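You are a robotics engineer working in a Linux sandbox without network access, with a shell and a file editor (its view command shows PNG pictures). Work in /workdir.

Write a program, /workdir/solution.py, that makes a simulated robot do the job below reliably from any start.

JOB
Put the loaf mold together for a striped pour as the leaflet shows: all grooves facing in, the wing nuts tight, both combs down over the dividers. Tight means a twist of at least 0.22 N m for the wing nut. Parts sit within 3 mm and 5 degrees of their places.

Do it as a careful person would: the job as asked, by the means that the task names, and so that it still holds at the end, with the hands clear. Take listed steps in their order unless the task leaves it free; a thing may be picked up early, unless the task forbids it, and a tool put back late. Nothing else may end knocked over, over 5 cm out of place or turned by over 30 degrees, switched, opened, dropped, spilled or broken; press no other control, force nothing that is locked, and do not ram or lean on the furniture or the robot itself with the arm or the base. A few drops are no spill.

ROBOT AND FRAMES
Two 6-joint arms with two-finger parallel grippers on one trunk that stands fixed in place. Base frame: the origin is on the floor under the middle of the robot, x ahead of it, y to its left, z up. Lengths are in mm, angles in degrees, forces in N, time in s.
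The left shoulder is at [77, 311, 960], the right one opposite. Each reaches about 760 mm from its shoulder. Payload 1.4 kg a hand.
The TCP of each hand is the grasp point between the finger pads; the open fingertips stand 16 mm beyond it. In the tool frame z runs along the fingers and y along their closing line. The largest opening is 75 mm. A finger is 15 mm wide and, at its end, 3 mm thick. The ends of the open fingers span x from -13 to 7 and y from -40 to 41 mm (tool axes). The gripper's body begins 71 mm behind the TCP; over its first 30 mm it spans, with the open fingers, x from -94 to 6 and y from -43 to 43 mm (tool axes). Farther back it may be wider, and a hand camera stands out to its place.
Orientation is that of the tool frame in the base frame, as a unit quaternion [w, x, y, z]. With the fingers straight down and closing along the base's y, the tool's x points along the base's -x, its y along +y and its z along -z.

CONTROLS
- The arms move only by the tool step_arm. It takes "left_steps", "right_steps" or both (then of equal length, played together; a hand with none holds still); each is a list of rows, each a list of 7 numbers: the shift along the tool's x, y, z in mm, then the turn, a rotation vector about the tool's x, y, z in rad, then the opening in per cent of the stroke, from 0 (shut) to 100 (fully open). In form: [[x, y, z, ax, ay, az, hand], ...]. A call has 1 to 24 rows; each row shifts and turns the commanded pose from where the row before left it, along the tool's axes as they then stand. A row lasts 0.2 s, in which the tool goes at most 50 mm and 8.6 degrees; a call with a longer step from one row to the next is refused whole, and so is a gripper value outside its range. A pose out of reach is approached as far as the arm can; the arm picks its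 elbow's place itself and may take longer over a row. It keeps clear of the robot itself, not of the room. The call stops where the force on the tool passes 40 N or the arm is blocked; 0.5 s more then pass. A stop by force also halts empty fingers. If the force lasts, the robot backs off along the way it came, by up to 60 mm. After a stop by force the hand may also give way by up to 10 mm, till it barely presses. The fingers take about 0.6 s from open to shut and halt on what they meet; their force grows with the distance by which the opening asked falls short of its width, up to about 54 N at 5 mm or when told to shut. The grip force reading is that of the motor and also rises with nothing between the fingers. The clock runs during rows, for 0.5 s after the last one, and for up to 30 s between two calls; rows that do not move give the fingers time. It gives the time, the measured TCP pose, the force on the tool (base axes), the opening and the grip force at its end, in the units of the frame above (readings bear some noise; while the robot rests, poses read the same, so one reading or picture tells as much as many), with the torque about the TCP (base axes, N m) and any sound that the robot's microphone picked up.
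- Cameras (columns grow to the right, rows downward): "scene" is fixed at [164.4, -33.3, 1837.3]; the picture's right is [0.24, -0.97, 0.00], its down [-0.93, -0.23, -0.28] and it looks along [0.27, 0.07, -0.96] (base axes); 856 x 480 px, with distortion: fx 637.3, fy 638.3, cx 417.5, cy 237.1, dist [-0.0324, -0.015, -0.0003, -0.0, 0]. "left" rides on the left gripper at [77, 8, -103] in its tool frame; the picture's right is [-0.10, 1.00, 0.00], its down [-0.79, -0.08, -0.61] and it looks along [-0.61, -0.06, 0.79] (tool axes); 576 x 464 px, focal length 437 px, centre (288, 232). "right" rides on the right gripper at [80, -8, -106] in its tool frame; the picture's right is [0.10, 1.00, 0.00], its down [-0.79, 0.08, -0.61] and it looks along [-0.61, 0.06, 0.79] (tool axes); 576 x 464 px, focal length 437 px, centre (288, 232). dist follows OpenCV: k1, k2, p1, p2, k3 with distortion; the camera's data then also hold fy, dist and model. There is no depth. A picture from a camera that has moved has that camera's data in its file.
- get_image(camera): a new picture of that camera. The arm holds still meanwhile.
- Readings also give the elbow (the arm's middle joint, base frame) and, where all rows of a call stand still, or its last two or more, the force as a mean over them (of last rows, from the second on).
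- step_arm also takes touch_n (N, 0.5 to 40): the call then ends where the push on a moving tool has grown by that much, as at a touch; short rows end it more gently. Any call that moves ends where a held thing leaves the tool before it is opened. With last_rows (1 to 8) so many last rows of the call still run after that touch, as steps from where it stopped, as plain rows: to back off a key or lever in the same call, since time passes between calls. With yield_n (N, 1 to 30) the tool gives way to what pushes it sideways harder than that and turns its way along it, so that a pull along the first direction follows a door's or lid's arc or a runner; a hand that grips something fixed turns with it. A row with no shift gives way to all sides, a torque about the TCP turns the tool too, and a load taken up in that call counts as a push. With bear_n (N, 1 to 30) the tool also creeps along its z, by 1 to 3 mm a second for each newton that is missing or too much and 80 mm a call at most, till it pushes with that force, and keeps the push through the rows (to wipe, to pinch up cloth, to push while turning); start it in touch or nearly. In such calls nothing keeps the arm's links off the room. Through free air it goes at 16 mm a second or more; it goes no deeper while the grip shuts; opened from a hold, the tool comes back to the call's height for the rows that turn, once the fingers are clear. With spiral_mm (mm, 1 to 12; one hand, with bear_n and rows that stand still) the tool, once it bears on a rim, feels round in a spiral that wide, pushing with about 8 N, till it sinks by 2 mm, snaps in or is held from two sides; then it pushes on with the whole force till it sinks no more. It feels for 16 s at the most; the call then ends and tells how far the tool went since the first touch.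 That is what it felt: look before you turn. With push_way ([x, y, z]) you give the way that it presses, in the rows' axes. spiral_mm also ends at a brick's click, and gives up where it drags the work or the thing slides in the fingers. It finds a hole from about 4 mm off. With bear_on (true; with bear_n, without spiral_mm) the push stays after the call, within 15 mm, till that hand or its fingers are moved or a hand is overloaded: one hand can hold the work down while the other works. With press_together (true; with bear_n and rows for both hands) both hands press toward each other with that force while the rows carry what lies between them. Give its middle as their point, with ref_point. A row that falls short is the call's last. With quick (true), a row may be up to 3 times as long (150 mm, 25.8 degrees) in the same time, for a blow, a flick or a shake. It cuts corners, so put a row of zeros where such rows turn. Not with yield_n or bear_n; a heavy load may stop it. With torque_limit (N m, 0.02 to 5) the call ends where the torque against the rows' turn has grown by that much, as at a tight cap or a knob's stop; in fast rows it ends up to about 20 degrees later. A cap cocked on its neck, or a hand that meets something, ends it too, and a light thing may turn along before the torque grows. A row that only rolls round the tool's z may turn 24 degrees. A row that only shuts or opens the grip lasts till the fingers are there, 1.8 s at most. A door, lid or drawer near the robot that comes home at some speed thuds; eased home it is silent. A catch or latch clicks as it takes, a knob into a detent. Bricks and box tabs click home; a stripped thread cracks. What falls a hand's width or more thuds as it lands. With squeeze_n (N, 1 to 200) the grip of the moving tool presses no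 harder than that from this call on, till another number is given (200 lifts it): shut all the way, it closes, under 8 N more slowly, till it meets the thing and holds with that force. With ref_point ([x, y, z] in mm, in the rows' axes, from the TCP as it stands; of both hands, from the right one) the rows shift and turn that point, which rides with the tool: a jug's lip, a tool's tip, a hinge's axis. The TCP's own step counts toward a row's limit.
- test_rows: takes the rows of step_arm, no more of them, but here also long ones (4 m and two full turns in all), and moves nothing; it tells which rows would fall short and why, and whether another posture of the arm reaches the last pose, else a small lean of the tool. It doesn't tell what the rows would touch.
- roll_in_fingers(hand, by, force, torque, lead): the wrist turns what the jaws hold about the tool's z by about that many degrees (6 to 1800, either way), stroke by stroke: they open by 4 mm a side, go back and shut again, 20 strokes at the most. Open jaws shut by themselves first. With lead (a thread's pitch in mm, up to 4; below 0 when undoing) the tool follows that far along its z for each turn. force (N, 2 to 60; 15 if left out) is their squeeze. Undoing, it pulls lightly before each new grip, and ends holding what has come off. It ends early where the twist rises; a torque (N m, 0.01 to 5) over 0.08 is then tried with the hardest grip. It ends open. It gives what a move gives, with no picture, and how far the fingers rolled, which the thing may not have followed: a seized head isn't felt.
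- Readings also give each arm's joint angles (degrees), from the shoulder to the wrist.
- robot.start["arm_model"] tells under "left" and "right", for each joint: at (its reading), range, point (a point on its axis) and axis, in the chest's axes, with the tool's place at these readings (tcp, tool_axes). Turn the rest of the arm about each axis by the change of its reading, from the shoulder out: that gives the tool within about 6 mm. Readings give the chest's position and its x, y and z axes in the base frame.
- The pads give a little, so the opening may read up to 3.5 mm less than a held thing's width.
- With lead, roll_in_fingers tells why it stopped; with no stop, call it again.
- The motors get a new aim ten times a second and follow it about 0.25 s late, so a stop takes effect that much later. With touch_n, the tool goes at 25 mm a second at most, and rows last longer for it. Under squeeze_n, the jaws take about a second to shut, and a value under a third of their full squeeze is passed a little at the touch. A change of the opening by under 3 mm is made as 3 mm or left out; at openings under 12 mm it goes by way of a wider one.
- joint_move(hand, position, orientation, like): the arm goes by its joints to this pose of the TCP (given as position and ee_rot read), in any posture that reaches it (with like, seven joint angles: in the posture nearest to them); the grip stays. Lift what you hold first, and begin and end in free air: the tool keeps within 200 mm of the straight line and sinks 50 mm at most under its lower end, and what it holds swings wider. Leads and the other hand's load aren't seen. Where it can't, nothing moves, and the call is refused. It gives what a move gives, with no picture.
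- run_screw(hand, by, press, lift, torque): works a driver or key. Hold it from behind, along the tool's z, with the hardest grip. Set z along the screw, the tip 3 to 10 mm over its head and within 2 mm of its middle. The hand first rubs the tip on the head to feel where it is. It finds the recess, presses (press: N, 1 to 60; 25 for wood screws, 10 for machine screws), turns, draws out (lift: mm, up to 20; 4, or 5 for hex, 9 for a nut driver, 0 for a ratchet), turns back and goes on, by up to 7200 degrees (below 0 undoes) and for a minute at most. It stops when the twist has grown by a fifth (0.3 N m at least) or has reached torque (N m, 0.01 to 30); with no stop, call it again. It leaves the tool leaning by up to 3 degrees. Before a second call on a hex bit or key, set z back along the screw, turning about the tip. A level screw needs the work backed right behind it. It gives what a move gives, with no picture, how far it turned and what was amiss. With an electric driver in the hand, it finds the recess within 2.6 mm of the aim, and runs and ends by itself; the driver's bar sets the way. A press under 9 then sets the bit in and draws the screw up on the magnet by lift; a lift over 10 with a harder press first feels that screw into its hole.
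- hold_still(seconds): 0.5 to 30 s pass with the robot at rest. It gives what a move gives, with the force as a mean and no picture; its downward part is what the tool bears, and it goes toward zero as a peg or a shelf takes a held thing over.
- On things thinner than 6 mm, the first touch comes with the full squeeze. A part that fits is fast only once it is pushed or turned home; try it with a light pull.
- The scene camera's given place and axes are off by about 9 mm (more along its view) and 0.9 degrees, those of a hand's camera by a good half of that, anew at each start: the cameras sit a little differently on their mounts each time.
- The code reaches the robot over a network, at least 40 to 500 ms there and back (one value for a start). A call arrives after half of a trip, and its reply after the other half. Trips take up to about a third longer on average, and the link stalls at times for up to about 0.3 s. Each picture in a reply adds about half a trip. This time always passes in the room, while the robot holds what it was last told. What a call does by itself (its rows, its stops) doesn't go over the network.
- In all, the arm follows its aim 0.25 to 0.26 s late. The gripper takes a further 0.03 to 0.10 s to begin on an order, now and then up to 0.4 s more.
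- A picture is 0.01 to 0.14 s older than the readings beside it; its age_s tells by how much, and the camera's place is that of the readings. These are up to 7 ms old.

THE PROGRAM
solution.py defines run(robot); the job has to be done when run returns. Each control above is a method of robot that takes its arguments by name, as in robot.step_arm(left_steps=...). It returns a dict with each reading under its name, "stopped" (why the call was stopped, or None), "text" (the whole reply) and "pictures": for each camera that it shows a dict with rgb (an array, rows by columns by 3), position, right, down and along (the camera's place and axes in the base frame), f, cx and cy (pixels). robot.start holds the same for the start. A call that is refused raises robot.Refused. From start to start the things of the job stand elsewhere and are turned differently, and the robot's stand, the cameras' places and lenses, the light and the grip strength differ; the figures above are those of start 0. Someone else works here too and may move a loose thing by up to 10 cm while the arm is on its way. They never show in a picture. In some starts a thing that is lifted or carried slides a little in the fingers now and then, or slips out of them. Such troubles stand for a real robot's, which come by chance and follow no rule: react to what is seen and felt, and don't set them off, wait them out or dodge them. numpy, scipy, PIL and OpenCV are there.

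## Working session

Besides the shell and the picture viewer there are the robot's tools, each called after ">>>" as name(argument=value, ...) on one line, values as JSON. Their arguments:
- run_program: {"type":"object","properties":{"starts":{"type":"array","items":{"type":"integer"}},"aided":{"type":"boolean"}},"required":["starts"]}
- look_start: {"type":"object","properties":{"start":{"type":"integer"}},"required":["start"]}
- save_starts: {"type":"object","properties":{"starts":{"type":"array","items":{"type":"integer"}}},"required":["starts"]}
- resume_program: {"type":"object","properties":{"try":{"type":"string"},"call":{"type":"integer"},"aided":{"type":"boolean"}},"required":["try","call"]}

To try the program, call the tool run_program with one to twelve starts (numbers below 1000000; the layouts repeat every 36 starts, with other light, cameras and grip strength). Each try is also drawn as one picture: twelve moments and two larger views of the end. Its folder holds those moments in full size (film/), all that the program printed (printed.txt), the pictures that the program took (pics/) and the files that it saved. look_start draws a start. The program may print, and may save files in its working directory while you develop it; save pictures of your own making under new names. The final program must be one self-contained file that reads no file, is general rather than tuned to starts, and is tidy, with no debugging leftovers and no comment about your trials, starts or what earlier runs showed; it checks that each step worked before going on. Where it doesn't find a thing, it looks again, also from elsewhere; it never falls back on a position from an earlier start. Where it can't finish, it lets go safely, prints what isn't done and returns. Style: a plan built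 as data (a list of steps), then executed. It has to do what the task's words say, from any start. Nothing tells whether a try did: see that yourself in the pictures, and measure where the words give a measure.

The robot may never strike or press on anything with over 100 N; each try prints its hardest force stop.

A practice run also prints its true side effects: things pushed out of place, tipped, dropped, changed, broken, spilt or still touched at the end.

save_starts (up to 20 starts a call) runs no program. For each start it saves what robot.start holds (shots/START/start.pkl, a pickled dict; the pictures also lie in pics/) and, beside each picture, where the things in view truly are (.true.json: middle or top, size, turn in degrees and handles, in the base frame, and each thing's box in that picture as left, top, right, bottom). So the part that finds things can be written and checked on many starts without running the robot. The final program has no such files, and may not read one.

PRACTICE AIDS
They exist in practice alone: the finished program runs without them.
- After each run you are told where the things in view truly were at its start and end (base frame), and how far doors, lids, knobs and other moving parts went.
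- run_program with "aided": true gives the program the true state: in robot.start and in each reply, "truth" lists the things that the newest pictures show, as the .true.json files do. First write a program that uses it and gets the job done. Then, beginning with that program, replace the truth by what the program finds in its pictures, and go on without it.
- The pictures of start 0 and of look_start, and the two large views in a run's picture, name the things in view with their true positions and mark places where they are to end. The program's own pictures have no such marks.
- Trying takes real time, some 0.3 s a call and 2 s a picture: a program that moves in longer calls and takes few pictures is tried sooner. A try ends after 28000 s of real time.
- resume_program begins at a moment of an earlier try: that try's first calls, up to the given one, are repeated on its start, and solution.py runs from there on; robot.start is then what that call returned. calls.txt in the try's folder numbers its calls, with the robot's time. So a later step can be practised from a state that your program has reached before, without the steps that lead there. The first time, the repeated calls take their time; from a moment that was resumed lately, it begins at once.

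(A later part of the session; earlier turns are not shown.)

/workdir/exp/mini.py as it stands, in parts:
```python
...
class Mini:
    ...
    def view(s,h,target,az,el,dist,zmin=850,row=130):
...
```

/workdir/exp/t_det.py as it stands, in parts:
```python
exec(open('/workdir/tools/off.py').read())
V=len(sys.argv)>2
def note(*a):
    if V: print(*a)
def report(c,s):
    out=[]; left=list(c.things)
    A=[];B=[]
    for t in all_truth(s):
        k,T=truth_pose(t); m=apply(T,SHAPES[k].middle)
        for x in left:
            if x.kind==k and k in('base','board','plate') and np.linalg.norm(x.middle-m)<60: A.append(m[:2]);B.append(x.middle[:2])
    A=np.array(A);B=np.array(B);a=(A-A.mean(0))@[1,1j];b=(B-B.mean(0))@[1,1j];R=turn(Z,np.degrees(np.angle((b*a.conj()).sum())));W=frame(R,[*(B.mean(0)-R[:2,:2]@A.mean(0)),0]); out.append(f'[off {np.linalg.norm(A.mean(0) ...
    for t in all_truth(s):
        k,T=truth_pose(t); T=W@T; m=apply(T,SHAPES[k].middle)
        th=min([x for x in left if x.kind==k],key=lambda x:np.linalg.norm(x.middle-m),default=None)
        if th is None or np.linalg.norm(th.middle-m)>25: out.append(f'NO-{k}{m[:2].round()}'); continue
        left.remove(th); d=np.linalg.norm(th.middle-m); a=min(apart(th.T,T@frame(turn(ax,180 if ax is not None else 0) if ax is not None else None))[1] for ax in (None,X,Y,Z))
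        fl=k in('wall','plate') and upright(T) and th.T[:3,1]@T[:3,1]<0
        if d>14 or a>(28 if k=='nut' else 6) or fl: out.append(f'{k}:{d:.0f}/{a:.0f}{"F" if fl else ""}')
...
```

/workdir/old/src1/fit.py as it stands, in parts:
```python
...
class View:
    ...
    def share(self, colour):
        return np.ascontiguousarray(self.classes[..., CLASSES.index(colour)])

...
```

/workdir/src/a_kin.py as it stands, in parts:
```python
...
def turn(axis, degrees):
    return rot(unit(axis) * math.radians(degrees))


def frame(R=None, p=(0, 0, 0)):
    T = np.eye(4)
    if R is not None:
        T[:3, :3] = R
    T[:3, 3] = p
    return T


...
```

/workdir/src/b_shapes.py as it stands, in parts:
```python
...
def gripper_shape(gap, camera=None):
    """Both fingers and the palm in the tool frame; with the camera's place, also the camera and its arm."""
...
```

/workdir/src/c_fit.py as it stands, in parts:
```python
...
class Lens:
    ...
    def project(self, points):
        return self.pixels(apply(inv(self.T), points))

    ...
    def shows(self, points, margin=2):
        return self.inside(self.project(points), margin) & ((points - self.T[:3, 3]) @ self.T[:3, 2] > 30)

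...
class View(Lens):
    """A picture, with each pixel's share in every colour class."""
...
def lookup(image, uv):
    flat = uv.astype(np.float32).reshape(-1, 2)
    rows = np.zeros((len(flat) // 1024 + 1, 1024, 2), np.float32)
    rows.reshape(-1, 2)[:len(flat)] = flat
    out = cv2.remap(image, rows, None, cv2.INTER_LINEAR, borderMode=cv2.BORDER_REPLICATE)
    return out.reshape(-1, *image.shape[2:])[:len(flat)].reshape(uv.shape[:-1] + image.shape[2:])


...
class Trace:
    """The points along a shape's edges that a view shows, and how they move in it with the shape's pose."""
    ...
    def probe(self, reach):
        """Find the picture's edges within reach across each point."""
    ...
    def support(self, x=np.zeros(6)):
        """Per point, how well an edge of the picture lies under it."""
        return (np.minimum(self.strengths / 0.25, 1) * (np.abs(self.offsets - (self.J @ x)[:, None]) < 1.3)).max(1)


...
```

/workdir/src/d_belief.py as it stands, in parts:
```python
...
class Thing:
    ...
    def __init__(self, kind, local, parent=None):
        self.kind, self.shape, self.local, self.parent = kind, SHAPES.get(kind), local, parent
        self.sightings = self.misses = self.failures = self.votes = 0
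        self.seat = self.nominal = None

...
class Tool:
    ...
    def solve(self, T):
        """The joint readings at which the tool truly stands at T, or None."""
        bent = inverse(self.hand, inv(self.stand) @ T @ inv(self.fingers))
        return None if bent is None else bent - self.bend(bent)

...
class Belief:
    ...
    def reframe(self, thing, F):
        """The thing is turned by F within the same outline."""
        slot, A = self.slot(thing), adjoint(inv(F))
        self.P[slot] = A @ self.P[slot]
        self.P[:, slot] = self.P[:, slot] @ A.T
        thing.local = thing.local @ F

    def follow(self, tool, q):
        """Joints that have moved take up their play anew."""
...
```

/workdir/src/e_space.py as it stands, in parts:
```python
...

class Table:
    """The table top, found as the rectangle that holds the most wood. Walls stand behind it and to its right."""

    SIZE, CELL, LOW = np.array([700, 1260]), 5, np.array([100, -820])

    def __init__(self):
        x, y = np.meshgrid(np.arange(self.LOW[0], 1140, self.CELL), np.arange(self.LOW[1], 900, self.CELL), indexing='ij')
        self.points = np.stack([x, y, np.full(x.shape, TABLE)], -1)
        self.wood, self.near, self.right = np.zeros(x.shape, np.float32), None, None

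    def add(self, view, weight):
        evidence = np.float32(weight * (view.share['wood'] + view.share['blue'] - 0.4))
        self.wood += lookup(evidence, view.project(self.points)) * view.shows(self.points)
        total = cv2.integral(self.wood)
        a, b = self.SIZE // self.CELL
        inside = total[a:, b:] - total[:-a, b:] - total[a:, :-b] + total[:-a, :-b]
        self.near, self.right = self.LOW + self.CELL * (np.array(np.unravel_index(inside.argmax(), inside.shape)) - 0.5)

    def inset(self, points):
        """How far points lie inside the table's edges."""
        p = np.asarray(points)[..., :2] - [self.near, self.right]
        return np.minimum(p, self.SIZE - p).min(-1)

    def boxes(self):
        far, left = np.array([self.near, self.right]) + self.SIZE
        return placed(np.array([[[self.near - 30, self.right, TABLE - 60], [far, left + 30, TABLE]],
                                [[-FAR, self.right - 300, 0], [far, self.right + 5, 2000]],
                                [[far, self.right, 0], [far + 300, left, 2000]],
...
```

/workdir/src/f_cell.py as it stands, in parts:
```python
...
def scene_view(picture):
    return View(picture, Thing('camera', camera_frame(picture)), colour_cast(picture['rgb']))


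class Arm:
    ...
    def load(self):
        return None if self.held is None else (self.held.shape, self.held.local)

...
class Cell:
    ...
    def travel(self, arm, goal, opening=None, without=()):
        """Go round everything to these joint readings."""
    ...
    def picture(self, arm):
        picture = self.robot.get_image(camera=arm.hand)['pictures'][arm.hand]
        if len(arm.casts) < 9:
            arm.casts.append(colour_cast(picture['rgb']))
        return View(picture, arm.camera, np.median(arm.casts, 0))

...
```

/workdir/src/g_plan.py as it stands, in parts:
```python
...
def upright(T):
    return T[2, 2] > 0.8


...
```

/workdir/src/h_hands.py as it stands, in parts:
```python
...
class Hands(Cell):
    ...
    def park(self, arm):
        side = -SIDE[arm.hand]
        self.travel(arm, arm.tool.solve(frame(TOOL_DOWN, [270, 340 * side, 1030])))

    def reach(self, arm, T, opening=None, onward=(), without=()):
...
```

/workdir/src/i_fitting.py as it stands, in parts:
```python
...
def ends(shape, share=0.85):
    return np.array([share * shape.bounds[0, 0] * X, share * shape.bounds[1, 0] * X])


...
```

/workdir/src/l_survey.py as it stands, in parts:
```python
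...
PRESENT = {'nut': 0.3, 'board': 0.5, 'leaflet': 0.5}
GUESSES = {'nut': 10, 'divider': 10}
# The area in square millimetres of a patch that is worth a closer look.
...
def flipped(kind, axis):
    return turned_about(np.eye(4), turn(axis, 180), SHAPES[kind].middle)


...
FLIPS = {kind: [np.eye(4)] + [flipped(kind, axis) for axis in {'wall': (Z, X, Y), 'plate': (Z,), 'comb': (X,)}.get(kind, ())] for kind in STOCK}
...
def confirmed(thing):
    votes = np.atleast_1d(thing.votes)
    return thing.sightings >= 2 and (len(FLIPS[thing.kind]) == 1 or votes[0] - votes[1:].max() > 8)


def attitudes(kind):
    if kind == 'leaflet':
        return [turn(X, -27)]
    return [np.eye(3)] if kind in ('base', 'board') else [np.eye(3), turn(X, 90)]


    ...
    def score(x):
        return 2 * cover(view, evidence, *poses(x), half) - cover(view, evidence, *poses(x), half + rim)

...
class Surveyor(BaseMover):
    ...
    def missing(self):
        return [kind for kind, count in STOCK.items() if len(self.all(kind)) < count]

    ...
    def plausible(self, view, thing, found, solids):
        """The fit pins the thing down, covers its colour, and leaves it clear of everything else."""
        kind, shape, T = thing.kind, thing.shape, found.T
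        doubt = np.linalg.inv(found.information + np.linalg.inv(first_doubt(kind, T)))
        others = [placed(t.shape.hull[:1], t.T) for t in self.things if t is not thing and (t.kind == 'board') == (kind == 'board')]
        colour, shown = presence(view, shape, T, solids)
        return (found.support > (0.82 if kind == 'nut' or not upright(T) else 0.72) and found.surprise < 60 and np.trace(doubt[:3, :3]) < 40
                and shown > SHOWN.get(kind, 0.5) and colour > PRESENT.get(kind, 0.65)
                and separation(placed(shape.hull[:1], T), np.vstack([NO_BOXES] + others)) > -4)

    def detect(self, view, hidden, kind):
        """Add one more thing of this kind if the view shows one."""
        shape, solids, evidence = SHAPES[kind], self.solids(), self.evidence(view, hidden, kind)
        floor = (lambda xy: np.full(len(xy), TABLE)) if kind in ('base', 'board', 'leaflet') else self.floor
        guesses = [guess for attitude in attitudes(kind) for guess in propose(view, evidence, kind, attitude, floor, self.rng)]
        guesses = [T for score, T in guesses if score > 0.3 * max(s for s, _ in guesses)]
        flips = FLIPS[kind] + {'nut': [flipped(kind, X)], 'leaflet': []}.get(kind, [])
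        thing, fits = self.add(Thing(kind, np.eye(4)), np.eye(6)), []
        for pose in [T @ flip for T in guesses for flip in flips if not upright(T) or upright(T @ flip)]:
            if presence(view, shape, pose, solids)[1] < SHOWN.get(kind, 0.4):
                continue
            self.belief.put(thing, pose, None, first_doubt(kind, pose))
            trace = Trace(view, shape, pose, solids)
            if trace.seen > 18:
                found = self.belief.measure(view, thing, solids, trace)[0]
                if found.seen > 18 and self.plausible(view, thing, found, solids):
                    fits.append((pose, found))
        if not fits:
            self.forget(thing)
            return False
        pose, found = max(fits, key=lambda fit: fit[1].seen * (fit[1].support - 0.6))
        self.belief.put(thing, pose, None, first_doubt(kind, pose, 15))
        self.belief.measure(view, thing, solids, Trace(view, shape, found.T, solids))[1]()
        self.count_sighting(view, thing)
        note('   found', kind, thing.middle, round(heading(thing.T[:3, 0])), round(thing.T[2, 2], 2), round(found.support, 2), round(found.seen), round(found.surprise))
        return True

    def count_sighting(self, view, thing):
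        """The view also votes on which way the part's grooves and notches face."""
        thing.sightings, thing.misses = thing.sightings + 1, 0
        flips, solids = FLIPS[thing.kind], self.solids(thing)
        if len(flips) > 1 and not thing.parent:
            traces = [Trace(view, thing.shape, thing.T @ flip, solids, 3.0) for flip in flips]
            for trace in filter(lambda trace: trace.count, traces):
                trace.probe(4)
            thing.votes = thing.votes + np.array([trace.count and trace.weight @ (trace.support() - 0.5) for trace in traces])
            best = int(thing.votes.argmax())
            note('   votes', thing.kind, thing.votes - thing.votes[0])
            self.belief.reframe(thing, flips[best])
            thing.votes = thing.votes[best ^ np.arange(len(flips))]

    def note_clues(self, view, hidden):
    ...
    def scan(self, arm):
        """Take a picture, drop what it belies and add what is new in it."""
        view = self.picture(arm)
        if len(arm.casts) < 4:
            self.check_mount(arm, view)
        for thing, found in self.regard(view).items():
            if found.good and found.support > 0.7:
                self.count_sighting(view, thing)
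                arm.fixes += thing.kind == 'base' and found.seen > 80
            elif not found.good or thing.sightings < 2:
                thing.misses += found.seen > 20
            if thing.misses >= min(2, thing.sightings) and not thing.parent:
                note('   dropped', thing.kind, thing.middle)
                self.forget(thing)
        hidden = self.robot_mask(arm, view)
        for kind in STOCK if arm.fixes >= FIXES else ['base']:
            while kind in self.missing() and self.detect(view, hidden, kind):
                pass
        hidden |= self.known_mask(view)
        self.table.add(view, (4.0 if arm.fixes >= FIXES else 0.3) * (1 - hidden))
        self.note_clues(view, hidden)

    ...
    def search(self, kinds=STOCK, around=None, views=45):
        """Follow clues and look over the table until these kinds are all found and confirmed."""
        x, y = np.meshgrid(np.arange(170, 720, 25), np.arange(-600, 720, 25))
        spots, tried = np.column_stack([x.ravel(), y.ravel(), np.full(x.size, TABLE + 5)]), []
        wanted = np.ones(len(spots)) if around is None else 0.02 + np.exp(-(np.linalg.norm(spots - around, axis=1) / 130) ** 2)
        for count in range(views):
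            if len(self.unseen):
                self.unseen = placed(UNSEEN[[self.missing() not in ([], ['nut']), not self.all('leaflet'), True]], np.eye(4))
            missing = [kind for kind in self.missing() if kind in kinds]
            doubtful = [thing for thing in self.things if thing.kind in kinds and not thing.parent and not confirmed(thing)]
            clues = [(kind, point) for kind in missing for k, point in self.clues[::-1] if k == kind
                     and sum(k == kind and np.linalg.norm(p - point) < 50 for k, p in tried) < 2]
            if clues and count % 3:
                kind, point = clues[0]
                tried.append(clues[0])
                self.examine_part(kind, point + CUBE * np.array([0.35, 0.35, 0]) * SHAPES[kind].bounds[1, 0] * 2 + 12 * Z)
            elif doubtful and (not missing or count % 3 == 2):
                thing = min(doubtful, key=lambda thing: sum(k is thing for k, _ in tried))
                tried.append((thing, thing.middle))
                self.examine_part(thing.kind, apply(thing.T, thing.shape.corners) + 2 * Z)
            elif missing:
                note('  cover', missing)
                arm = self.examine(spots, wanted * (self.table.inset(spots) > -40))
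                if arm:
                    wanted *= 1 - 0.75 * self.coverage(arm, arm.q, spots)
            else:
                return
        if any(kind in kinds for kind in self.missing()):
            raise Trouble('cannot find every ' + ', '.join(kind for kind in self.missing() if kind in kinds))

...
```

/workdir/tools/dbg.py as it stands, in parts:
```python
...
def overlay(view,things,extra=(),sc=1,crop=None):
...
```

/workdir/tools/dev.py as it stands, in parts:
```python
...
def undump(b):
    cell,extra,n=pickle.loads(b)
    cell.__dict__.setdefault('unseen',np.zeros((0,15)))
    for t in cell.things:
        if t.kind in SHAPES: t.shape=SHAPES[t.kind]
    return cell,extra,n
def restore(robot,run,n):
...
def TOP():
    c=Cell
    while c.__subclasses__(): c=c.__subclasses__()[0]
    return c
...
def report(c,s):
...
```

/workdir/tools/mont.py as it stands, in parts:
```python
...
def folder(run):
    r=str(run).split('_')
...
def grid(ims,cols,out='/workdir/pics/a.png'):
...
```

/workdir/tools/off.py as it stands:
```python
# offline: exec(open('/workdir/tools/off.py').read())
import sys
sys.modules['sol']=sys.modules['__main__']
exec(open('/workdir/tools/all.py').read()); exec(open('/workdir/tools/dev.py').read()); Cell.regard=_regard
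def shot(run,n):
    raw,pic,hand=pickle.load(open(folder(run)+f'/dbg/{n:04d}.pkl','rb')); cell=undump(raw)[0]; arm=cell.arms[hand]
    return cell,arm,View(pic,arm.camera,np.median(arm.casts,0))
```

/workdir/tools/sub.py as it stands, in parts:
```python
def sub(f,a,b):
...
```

View /workdir/pics/a.png

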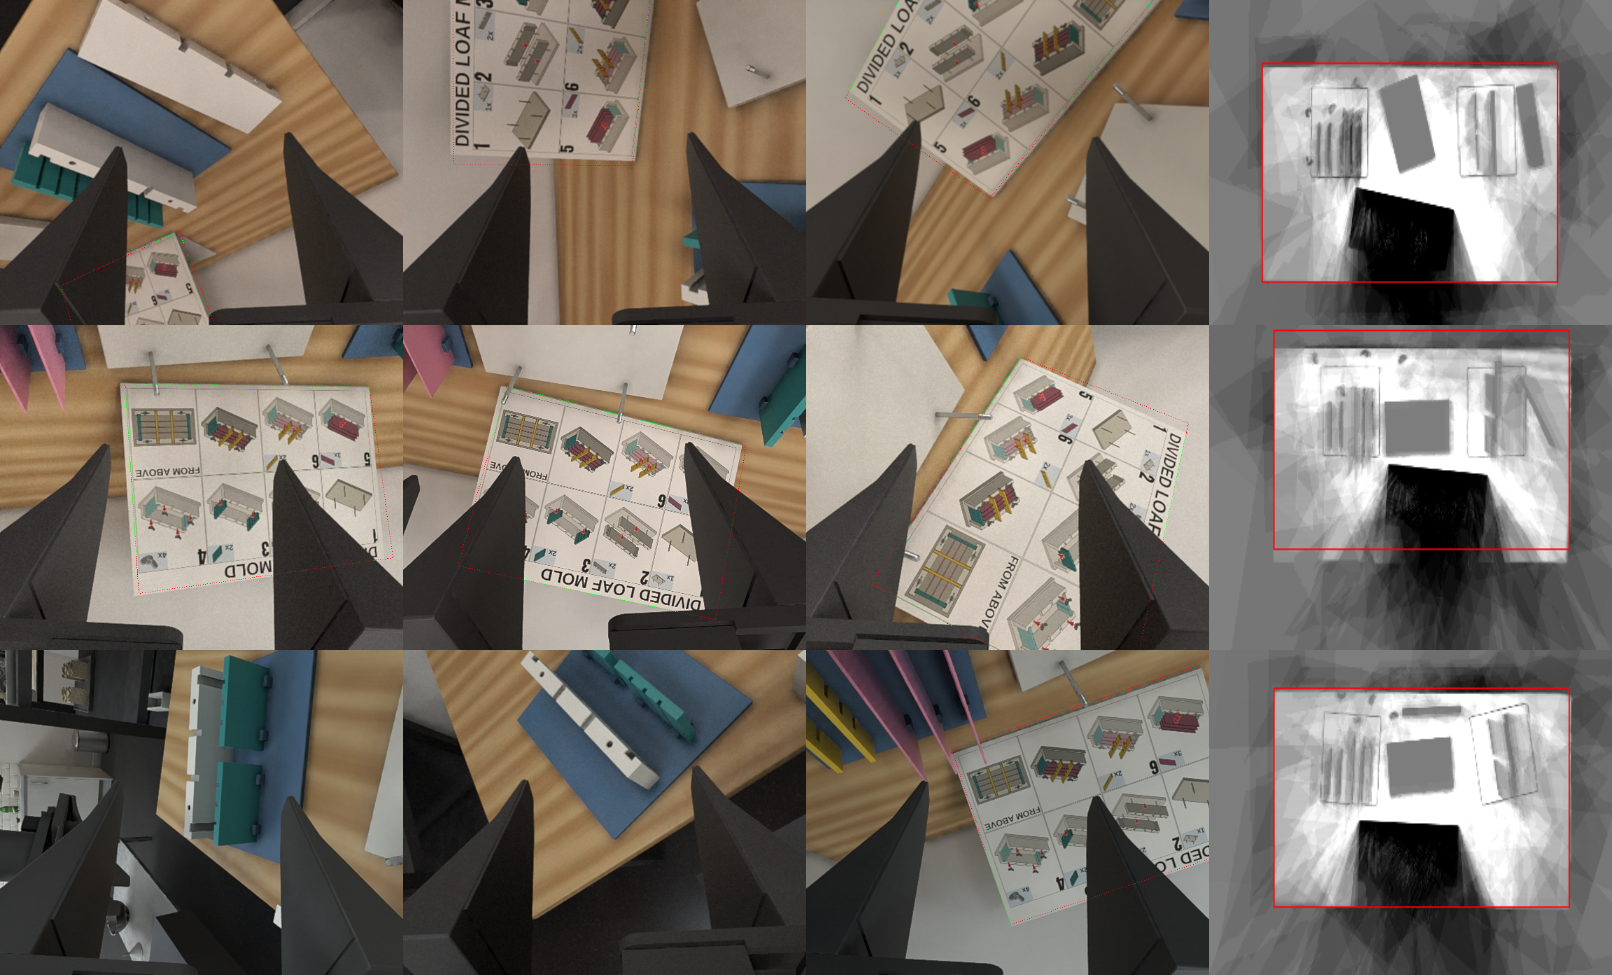

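```bash
cd /workdir; cat > /tmp/p.py <<'E'
exec(open('/workdir/tools/sub.py').read())
s=open('/workdir/src/e_space.py').read()
a=s.index("class Table:"); b=s.index("    def inset(self")
s=s[:a]+'''class Table:
    """The table top, found by where the wood begins. Walls stand behind it and to its right, clear of the robot."""

    SIZE, CELL, LOW, STEP = np.array([700, 1260]), 5, np.array([100, -820]), 12

    def __init__(self):
        x, y = np.meshgrid(np.arange(self.LOW[0], 800, self.CELL), np.arange(self.LOW[1], 600, self.CELL), indexing='ij')
        self.points = np.stack([x, y, np.full(x.shape, TABLE)], -1)
        self.wood, self.weight, self.near, self.right = np.zeros(x.shape), np.ones(x.shape), None, None

    def add(self, view, weight):
        uv, shown = view.project(self.points), view.shows(self.points)
        weight = lookup(np.float32(weight * np.ones(view.size[::-1])), uv) * shown
        self.wood += weight * (lookup(view.share['wood'] + view.share['blue'], uv) - 0.5)
        self.weight += weight
        mean, step = self.wood / self.weight, np.repeat([-1, 1], self.STEP)
        along_x, along_y = (np.correlate(profile, step)[:count] for profile, count in ((mean[:, 70:].sum(1), 45), (mean[40:].sum(0), 56)))
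        self.near, self.right = self.LOW + self.CELL * (np.array([along_x.argmax(), along_y.argmax()]) + self.STEP - 0.5)

'''+s[b:]
open('/workdir/src/e_space.py','w').write(s)
f='src/l_survey.py'
sub(f,"return [turn(X, -27)]","return [turn(Z, 180) @ turn(X, -27)]")
sub(f,"{'nut': [flipped(kind, X)], 'leaflet': []}.get(kind, [])","[flipped(kind, X)] * (kind == 'nut')")
sub(f,"found.support > (0.82 if kind == 'nut' or not upright(T) else 0.72) and","found.support > SUPPORT.get(kind, 0.8) and")
sub(f,"GUESSES = {","# The share of its outline that has to lie on edges of the picture.\nSUPPORT = {'leaflet': 0.6, 'board': 0.75, 'nut': 0.84}\nGUESSES = {")
sub(f,"if found.good and found.support > 0.7:\n                self.count_sighting(view, thing)","if found.good and found.support > SUPPORT.get(thing.kind, 0.8) - 0.1:\n                self.count_sighting(view, thing)")
sub(f,"    return thing.sightings >= 2 and (","    return thing.sightings >= 2 and thing.ends.min() > 2 and (")
sub(f,'''        """The view also votes on which way the part's grooves and notches face."""
        thing.sightings, thing.misses = thing.sightings + 1, 0
        flips, solids = FLIPS[thing.kind], self.solids(thing)
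        if len(flips) > 1 and not thing.parent:
            traces = [Trace(view, thing.shape, thing.T @ flip, solids, 3.0) for flip in flips]
            for trace in filter(lambda trace: trace.count, traces):
                trace.probe(4)
            thing.votes = thing.votes + np.array([trace.count and trace.weight @ (trace.support() - 0.5) for trace in traces])
            best = int(thing.votes.argmax())
            note('   votes', thing.kind, thing.votes - thing.votes[0])
            self.belief.reframe(thing, flips[best])
            thing.votes = thing.votes[best ^ np.arange(len(flips))]
''','''        """The view also votes on whether the part's ends are there, and on which way its grooves and notches face."""
        thing.sightings, thing.misses = thing.sightings + 1, 0
        flips, solids = FLIPS[thing.kind], self.solids(thing)
        traces = [Trace(view, thing.shape, thing.T @ flip, solids, 3.0) for flip in flips]
        if thing.parent or not all(trace.count for trace in traces):
            return
        for trace in traces:
            trace.probe(4)
        scores = [trace.weight * (trace.support() - 0.5) for trace in traces]
        reach = thing.shape.bounds[1, 0] - (5 if thing.kind == 'nut' else 1.5)
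        thing.ends = thing.ends + [scores[0] @ (side * traces[0].points[:, 0] > reach) for side in BOTH]
        thing.votes = thing.votes + np.array([score.sum() for score in scores])
        best = int(thing.votes.argmax())
        note('   votes', thing.kind, thing.votes - thing.votes[0], thing.ends)
        self.belief.reframe(thing, flips[best])
        thing.votes, thing.ends = thing.votes[best ^ np.arange(len(flips))], thing.ends[::int(round(flips[best][0, 0]))]
''')
sub(f,"if thing.misses >= min(2, thing.sightings) and not thing.parent:","if not thing.parent and (thing.misses >= min(2, thing.sightings) or thing.ends.min() < -2.5):")
sub('src/d_belief.py',"self.seat = self.nominal = None","self.seat, self.nominal, self.ends = None, None, np.zeros(2)")
sub(f,"            clues = [(kind, point) for kind in missing for k, point in self.clues[::-1] if k == kind\n                     and sum(k == kind and np.linalg.norm(p - point) < 50 for k, p in tried) < 2]\n            if clues and count % 3:\n                kind, point = clues[0]\n                tried.append(clues[0])",
"            clues = [(kind, point) for kind, point in self.clues[::-1] if kind in missing\n                     and sum(k == kind and np.linalg.norm(p - point) < 50 for k, p in tried) < 2]\n            if clues and count % 3:\n                kind, point = min(clues, key=lambda clue: sum(k == clue[0] for k, _ in tried) + 2 * (clue[0] == 'nut'))\n                tried.append((kind, point))")
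# park: try several places
sub('src/h_hands.py','''        side = -SIDE[arm.hand]
        self.travel(arm, arm.tool.solve(frame(TOOL_DOWN, [270, 340 * side, 1030])))
''','''        self.travel(arm, arm.tool.solve(frame(TOOL_DOWN, [270, -340 * SIDE[arm.hand], 1030])))
''')
sub('tools/dev.py',"    for t in cell.things:\n        if t.kind in SHAPES","    for t in cell.things:\n        t.__dict__.setdefault('ends',np.zeros(2)); t.__dict__.setdefault('votes',0)\n        if t.kind in SHAPES")
open('/workdir/exp/t_det.py','w').write('''exec(open('/workdir/tools/off.py').read())
V=len(sys.argv)>3
def note(*a):
    if V and 'votes' not in a[0]: print(*a)
for s in eval(sys.argv[2]):
    run=f'{sys.argv[1]}_{s}'; ns=sorted(int(f[-8:-4]) for f in glob.glob(folder(run)+'/dbg/*.pkl')); t0=time.time(); ims=[]
    c=shot(run,ns[0])[0]; c.__class__=TOP(); c.table=Table(); c.table.add(scene_view(pickle.load(open(f'/workdir/shots/{s%36}/start.pkl','rb'))['pictures']['scene']),1.0); tb=[(c.table.near,c.table.right)]
    for k,n in enumerate(ns):
        raw,pic,hand=pickle.load(open(folder(run)+f'/dbg/{n:04d}.pkl','rb')); d=undump(raw)[0]
        for h,a in c.arms.items(): c.belief.follow(a.tool,d.arms[h].q); a.gap=d.arms[h].gap; a.casts=d.arms[h].casts
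        arm=c.arms[hand]; c.picture=lambda a:View(pic,a.camera,np.median(a.casts,0))
        note('view',n); c.scan(arm)
        if V: ims.append(cv2.resize(overlay(c.picture(arm),c.things,[(gripper_shape(75),arm.T)]),None,fx=.6,fy=.6,interpolation=cv2.INTER_LINEAR))
        if k in(2,8): tb.append((c.table.near,c.table.right))
        if not c.missing() and all(map(confirmed,c.things)): break
    print(s,k,report(c,s),np.array(tb).tolist(),'unsure',[(t.kind,t.sightings,t.ends.round().tolist()) for t in c.things if not confirmed(t)],c.missing(),f'{time.time()-t0:.0f}s',flush=True)
    if V: grid(ims[eval(sys.argv[3])],5)
''')
E
python /tmp/p.py; export OMP_NUM_THREADS=1; (python exp/t_det.py 27 '[0,2,4,9]' > /tmp/a.txt 2>&1 &  python exp/t_det.py 27 '[10,20,33,34]' > /tmp/b.txt 2>&1; wait); cat /tmp/a.txt /tmp/b.txt | cut -c1-420
```

```text
0 51 [off 5] NO-nut[ 636. -183.] nut:8/59 +leaflet[769. 140.] table 272.5,-542.5 [[277.5, -557.5], [277.5, -557.5], [272.5, -557.5]] unsure [('nut', 2, [0.0, 3.0])] ['nut'] 55s
2 5 [off 2] NO-wall[407. 601.] NO-plate[448. 396.] NO-wall[383. 469.] NO-plate[318. 396.] NO-divider[408. -62.] NO-divider[ 408. -102.] NO-divider[ 408. -142.] NO-comb[ 423. -199.] NO-comb[ 423. -244.] NO-nut[ 271. -294.] NO-nut[232. -40.] NO-nut[ 467. -302.] NO-board[ 383. -159.] NO-board[383. 441.] NO-leaflet[645. 136.] table 257.5,-552.5 [[257.5, -552.5], [257.5, -552.5]] unsure [] ['leaflet', 'divider', 'comb', '
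4 49 [off 16] +leaflet[799.   4.] table 307.5,-592.5 [[312.5, -592.5], [312.5, -592.5], [312.5, -592.5]] unsure [('nut', 2, [2.0, 1.0]), ('divider', 1, [9.0, 8.0])] [] 58s
9 34 [off 13] +leaflet[639. 172.] table 187.5,-527.5 [[192.5, -522.5], [192.5, -517.5], [192.5, -532.5]] unsure [] [] 42s
10 38 [off 11] +leaflet[732.  86.] table 272.5,-587.5 [[322.5, -592.5], [317.5, -592.5], [317.5, -592.5]] unsure [] [] 52s
20 7 [off 11] NO-wall[403. 357.] NO-plate[437. 233.] NO-wall[367. 302.] NO-plate[307. 225.] NO-divider[ 398. -310.] NO-divider[ 398. -350.] NO-comb[ 413. -407.] NO-comb[ 413. -452.] NO-nut[ 287. -419.] NO-nut[ 289. -479.] NO-nut[ 215. -329.] NO-nut[ 371. -528.] NO-board[369. 274.] NO-board[ 373. -367.] table 172.5,-672.5 [[172.5, -672.5], [172.5, -672.5]] unsure [] ['leaflet', 'divider', 'comb', 'plate', 'wall', 'boa
33 26 [off 7] +leaflet[782.   3.] table 327.5,-592.5 [[312.5, -552.5], [312.5, -552.5], [312.5, -552.5]] unsure [] [] 35s
34 52 [off 8] +leaflet[723.  27.] table 232.5,-542.5 [[207.5, -557.5], [207.5, -557.5], [207.5, -542.5]] unsure [] [] 50s
```

```bash
cd /workdir
cat exp/t_full.py exp/t_base.py tools/top.py | cut -c1-220; grep -h -B1 -A3 "left the tool" runs/016_start[78]/replies.txt | cut -c1-260 | head -24; grep -A4 "TAKE plate" runs/016_start7/notes.txt | cut -c1-200 | tail -6
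```

```text
__name__='x'
exec(open('/workdir/exp/t_base.py').read())
lean=lambda m:round(math.degrees(math.acos(min(1,-(m.thing.T@m.grip.local)[2,2]))))
show=lambda m:f'{m.arm.hand[0]}{lean(m)}({m.cost:.0f})'
def note(*a): pass
for s in eval(sys.argv[1]):
    c=offline_cell(s); out=[]; t0=time.time()
    c.take=lambda m:out.append('clear:'+m.thing.kind+show(m))
    c.put_down=lambda m:setattr(m.thing,'local',m.rest)
    c.tow=lambda site:setattr(c.base,'local',site)
    c.place_base()
    for seat in WALL_SEATS+PLATE_SEATS+NUT_SEATS+DIVIDER_SEATS+COMB_SEATS:
        txt=seat.kind[0].upper()
        for n in range(4):
            P=[Planner(c,th) for th in c.all(seat.kind) if th.parent is None]
            if not P: txt+='?'; break
            m=cheapest(p.direct(seat) for p in P)
            if m: txt+=show(m); m.thing.local,m.thing.parent=m.pose,c.base; break
            m=cheapest(p.regrip(seat) for p in P); sep='>'
            if not m: m=cheapest(p.fetch() for p in P); sep='~'
            if not m or n==3: th=P[0].thing; txt+='FAIL'+str(th.middle.round()); th.local,th.parent=seat.poses[0],c.base; break
            txt+=show(m)+sep; m.thing.local=m.rest
        out.append(txt)
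    print(s,c.base.T[:2,3].round(),f'{site_cost(c.base.T):.0f}',' '.join(out),f'{time.time()-t0:.0f}s',flush=True)
exec(open('/workdir/tools/off.py').read()); exec(open('/workdir/tools/top.py').read())
def offline_cell(s):
    class R: start=pickle.load(open(f'/workdir/shots/{s}/start.pkl','rb'))
    c=TOP()(R)
    for t in all_truth(s): c.add(Thing(*truth_pose(t)),spread(1,1))
    if len(c.all('board'))==1:
        b=c.all('board')[0].T; c.add(Thing('board',shifted(b,Y*590*-np.sign(b[1,3]))),spread(1,1))
    B=min(c.all('board'),key=lambda t:t.T[1,3]).T
    c.table.near=round((B[0,3]-201-180)/50)*50+180; c.table.right=round((B[1,3]-330+490)/50)*50-490
    c.mark_clips()
    return c
if __name__=='__main__':
  for s in eval(sys.argv[1]):
    c=offline_cell(s); t0=time.time(); out=[]
    for k in range(5):
        site,way=c.choose_site()
        if apart(site,c.base.T)[0]==0: break
        out.append(f'site{site[:2,3].round()} {heading(site[:3,0]):.0f} way{[t.kind for t in way]}')
        for t in way: c.forget(t)
        try: tows,goal=c.choose_tows(site)
        except Trouble: out.append('FAIL'); break
        out.append(f'{[(t.roll,t.lean) for t in tows]} left{np.round(apart(goal,site))}'); c.base.local=goal
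    print(s,*out,f'cost {site_cost(c.base.T):.1f} over {-c.table.inset(apply(c.base.T,c.base.shape.corners)).min():.0f} {[(w and (w.arm.hand[0],w.lean,round(w.cost))) for w in map(c.swing,NUT_SEATS)]} {time.time()-t0:.0f
# top views of layouts
def topview(c,sc=0.4,title='',extra=()):
    H,W=int(800*sc),int(1400*sc); im=np.full((H,W,3),255,np.uint8)
    px=lambda p:np.stack([(700-p[...,1])*sc,(850-p[...,0])*sc],-1).round().astype(np.int32)
    t=c.table; cv2.fillPoly(im,[px(np.array([[t.near,t.right],[t.near+700,t.right],[t.near+700,t.right+1260],[t.near,t.right+1260]]))],(200,225,245))
    cv2.fillPoly(im,[px(np.array([[0,-410],[162,-410],[162,410],[0,410]]))],(120,120,120))
    for y in(-300,300): cv2.circle(im,tuple(map(int,px(np.array([60,y])))),int(460*sc),(170,170,170),1)
    col=dict(board=(220,150,100),base=(180,180,180),wall=(255,255,255),plate=(160,160,0),divider=(180,80,255),comb=(0,200,220),nut=(0,0,0),leaflet=(0,120,0))
    for th in sorted(c.things,key=lambda t:list(col).index(t.kind)):
        h=cv2.convexHull(px(apply(th.T,th.shape.corners))); cv2.fillPoly(im,[h],col[th.kind])
        if th.kind in('wall','base'): cv2.polylines(im,[h],True,(0,0,255) if th.T[2,2]<.5 else (0,0,0))
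    for T in extra: cv2.polylines(im,[cv2.convexHull(px(apply(T,SHAPES['base'].corners)))],True,(0,140,0))
    cv2.putText(im,title,(3,16),0,0.6,(0,0,0),2); cv2.rectangle(im,(0,0),(W-1,H-1),(0,0,0))
    return im
chest axes: [[1.0, 0.0, 0.0], [0.0, 1.0, 0.0], [0.0, 0.0, 1.0]]
stopped in row 8 (left hand): the held thing left the tool; the commanded pose is now the measured one
[92] TAKE plate left [369.22 258.28 783.03] lean 4 cost 6.7
[99]    at grip [-1.84  0.03 -0.36 -0.02 -0.44 -0.  ]
[100]    shut p[366.1 257.7 808.1] aim-read[-3.  -0.5 -2.4] F[-0.4  0.6  1. ] M[-0.03  0.02 -0.01] gap 11.5 g 57.6 
[101]    lifted p[367.2 257.7 877.1] aim-read[ 1.3 -0.7  4.2] F[-0.2  1.  -0.9] M[0.   0.   0.02] gap 11.5 g 57.3 
[102]    in hand [ 0.4  -0.08 -2.88 -0.12  0.07  0.3 ]
```

```bash
cd /workdir; for s in 7 8; do grep -B22 -A3 "left the tool" runs/016_start$s/replies.txt | grep -E "^#|left_position|left_finger|stopped|heard" | cut -c1-200; tail -3 runs/016_start$s/notes.txt | cut -c1-200; grep -c TAKE runs/016_start$s/notes.txt; done; grep -h "in hand" runs/016_*/notes.txt | cut -c1-90 | head -30
```

```text
#103 step_arm {'left_steps': 15}
left_position: [359.7, 303.8, 886.1]
left_finger_gap: 0.0
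stopped in row 8 (left hand): the held thing left the tool; the commanded pose is now the measured one
[101]    lifted p[367.2 257.7 877.1] aim-read[ 1.3 -0.7  4.2] F[-0.2  1.  -0.9] M[0.   0.   0.02] gap 11.5 g 57.3 
[102]    in hand [ 0.4  -0.08 -2.88 -0.12  0.07  0.3 ]
[102] PUT plate [387.73 358.4  748.  ]
3
[20]    in hand [-0.35  0.15  1.09 -0.11 -0.    0.07]
[66]    in hand [-0.76 -0.08  0.65 -0.05  0.12  0.24]
[101]    in hand [-2.69 -0.33  1.52 -0.39  0.47  0.27]
[119]    in hand [-1.67 -0.17  0.79 -0.12  0.39 -0.04]
[153]    in hand [-1.26  0.27  0.05  0.19  0.02  0.15]
[190]    in hand [ 2.02 -0.17 -0.15 -0.1  -1.75  0.06]
[221]    in hand [ 1.8  -0.11  1.43 -0.09 -1.5  -0.  ]
[256]    in hand [ 1.34 -0.03 -0.22 -0.05 -1.04 -0.02]
[304]    in hand [ 2.03  0.17 -2.08 -0.13 -0.77  0.14]
[335]    in hand [ 0.81  0.7  -0.94  0.55 -2.31  0.27]
[20]    in hand [-0.49  0.15  0.54 -0.07  0.09  0.  ]
[56]    in hand [-0.53 -0.12 -0.13 -0.01  0.04  0.01]
[102]    in hand [ 0.4  -0.08 -2.88 -0.12  0.07  0.3 ]
[20]    in hand [-0.91 -0.01 -0.94  0.04  0.23  0.08]
[38]    in hand [-1.36  0.05 -0.26  0.1   0.85 -0.13]
[74]    in hand [-1.13 -0.02  0.77  0.    0.29 -0.01]
[113]    in hand [-0.23 -0.05 -0.22  0.27 -0.04 -0.13]
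[131]    in hand [ 1.18  0.34  0.11  0.37 -0.58  0.07]
[161]    in hand [-1.22  0.11  1.63  0.17  0.48  0.07]
[197]    in hand [-2.12  0.01 -0.39  0.07  0.38  0.08]
[225]    in hand [-2.39  0.1   0.8  -0.13  1.83 -0.28]
[260]    in hand [-0.35  0.08  0.5  -0.09  0.43 -0.22]
[289]    in hand [ 3.41  0.4  -0.86  0.08 -0.56 -0.03]
[324]    in hand [-1.64  0.06  1.38  0.08  0.46  0.13]grep: runs/016_start8/replies.txt: No such file or directory
tail: cannot open 'runs/016_start8/notes.txt' for reading: No such file or directory
grep: runs/016_start8/notes.txt: No such file or directory
```

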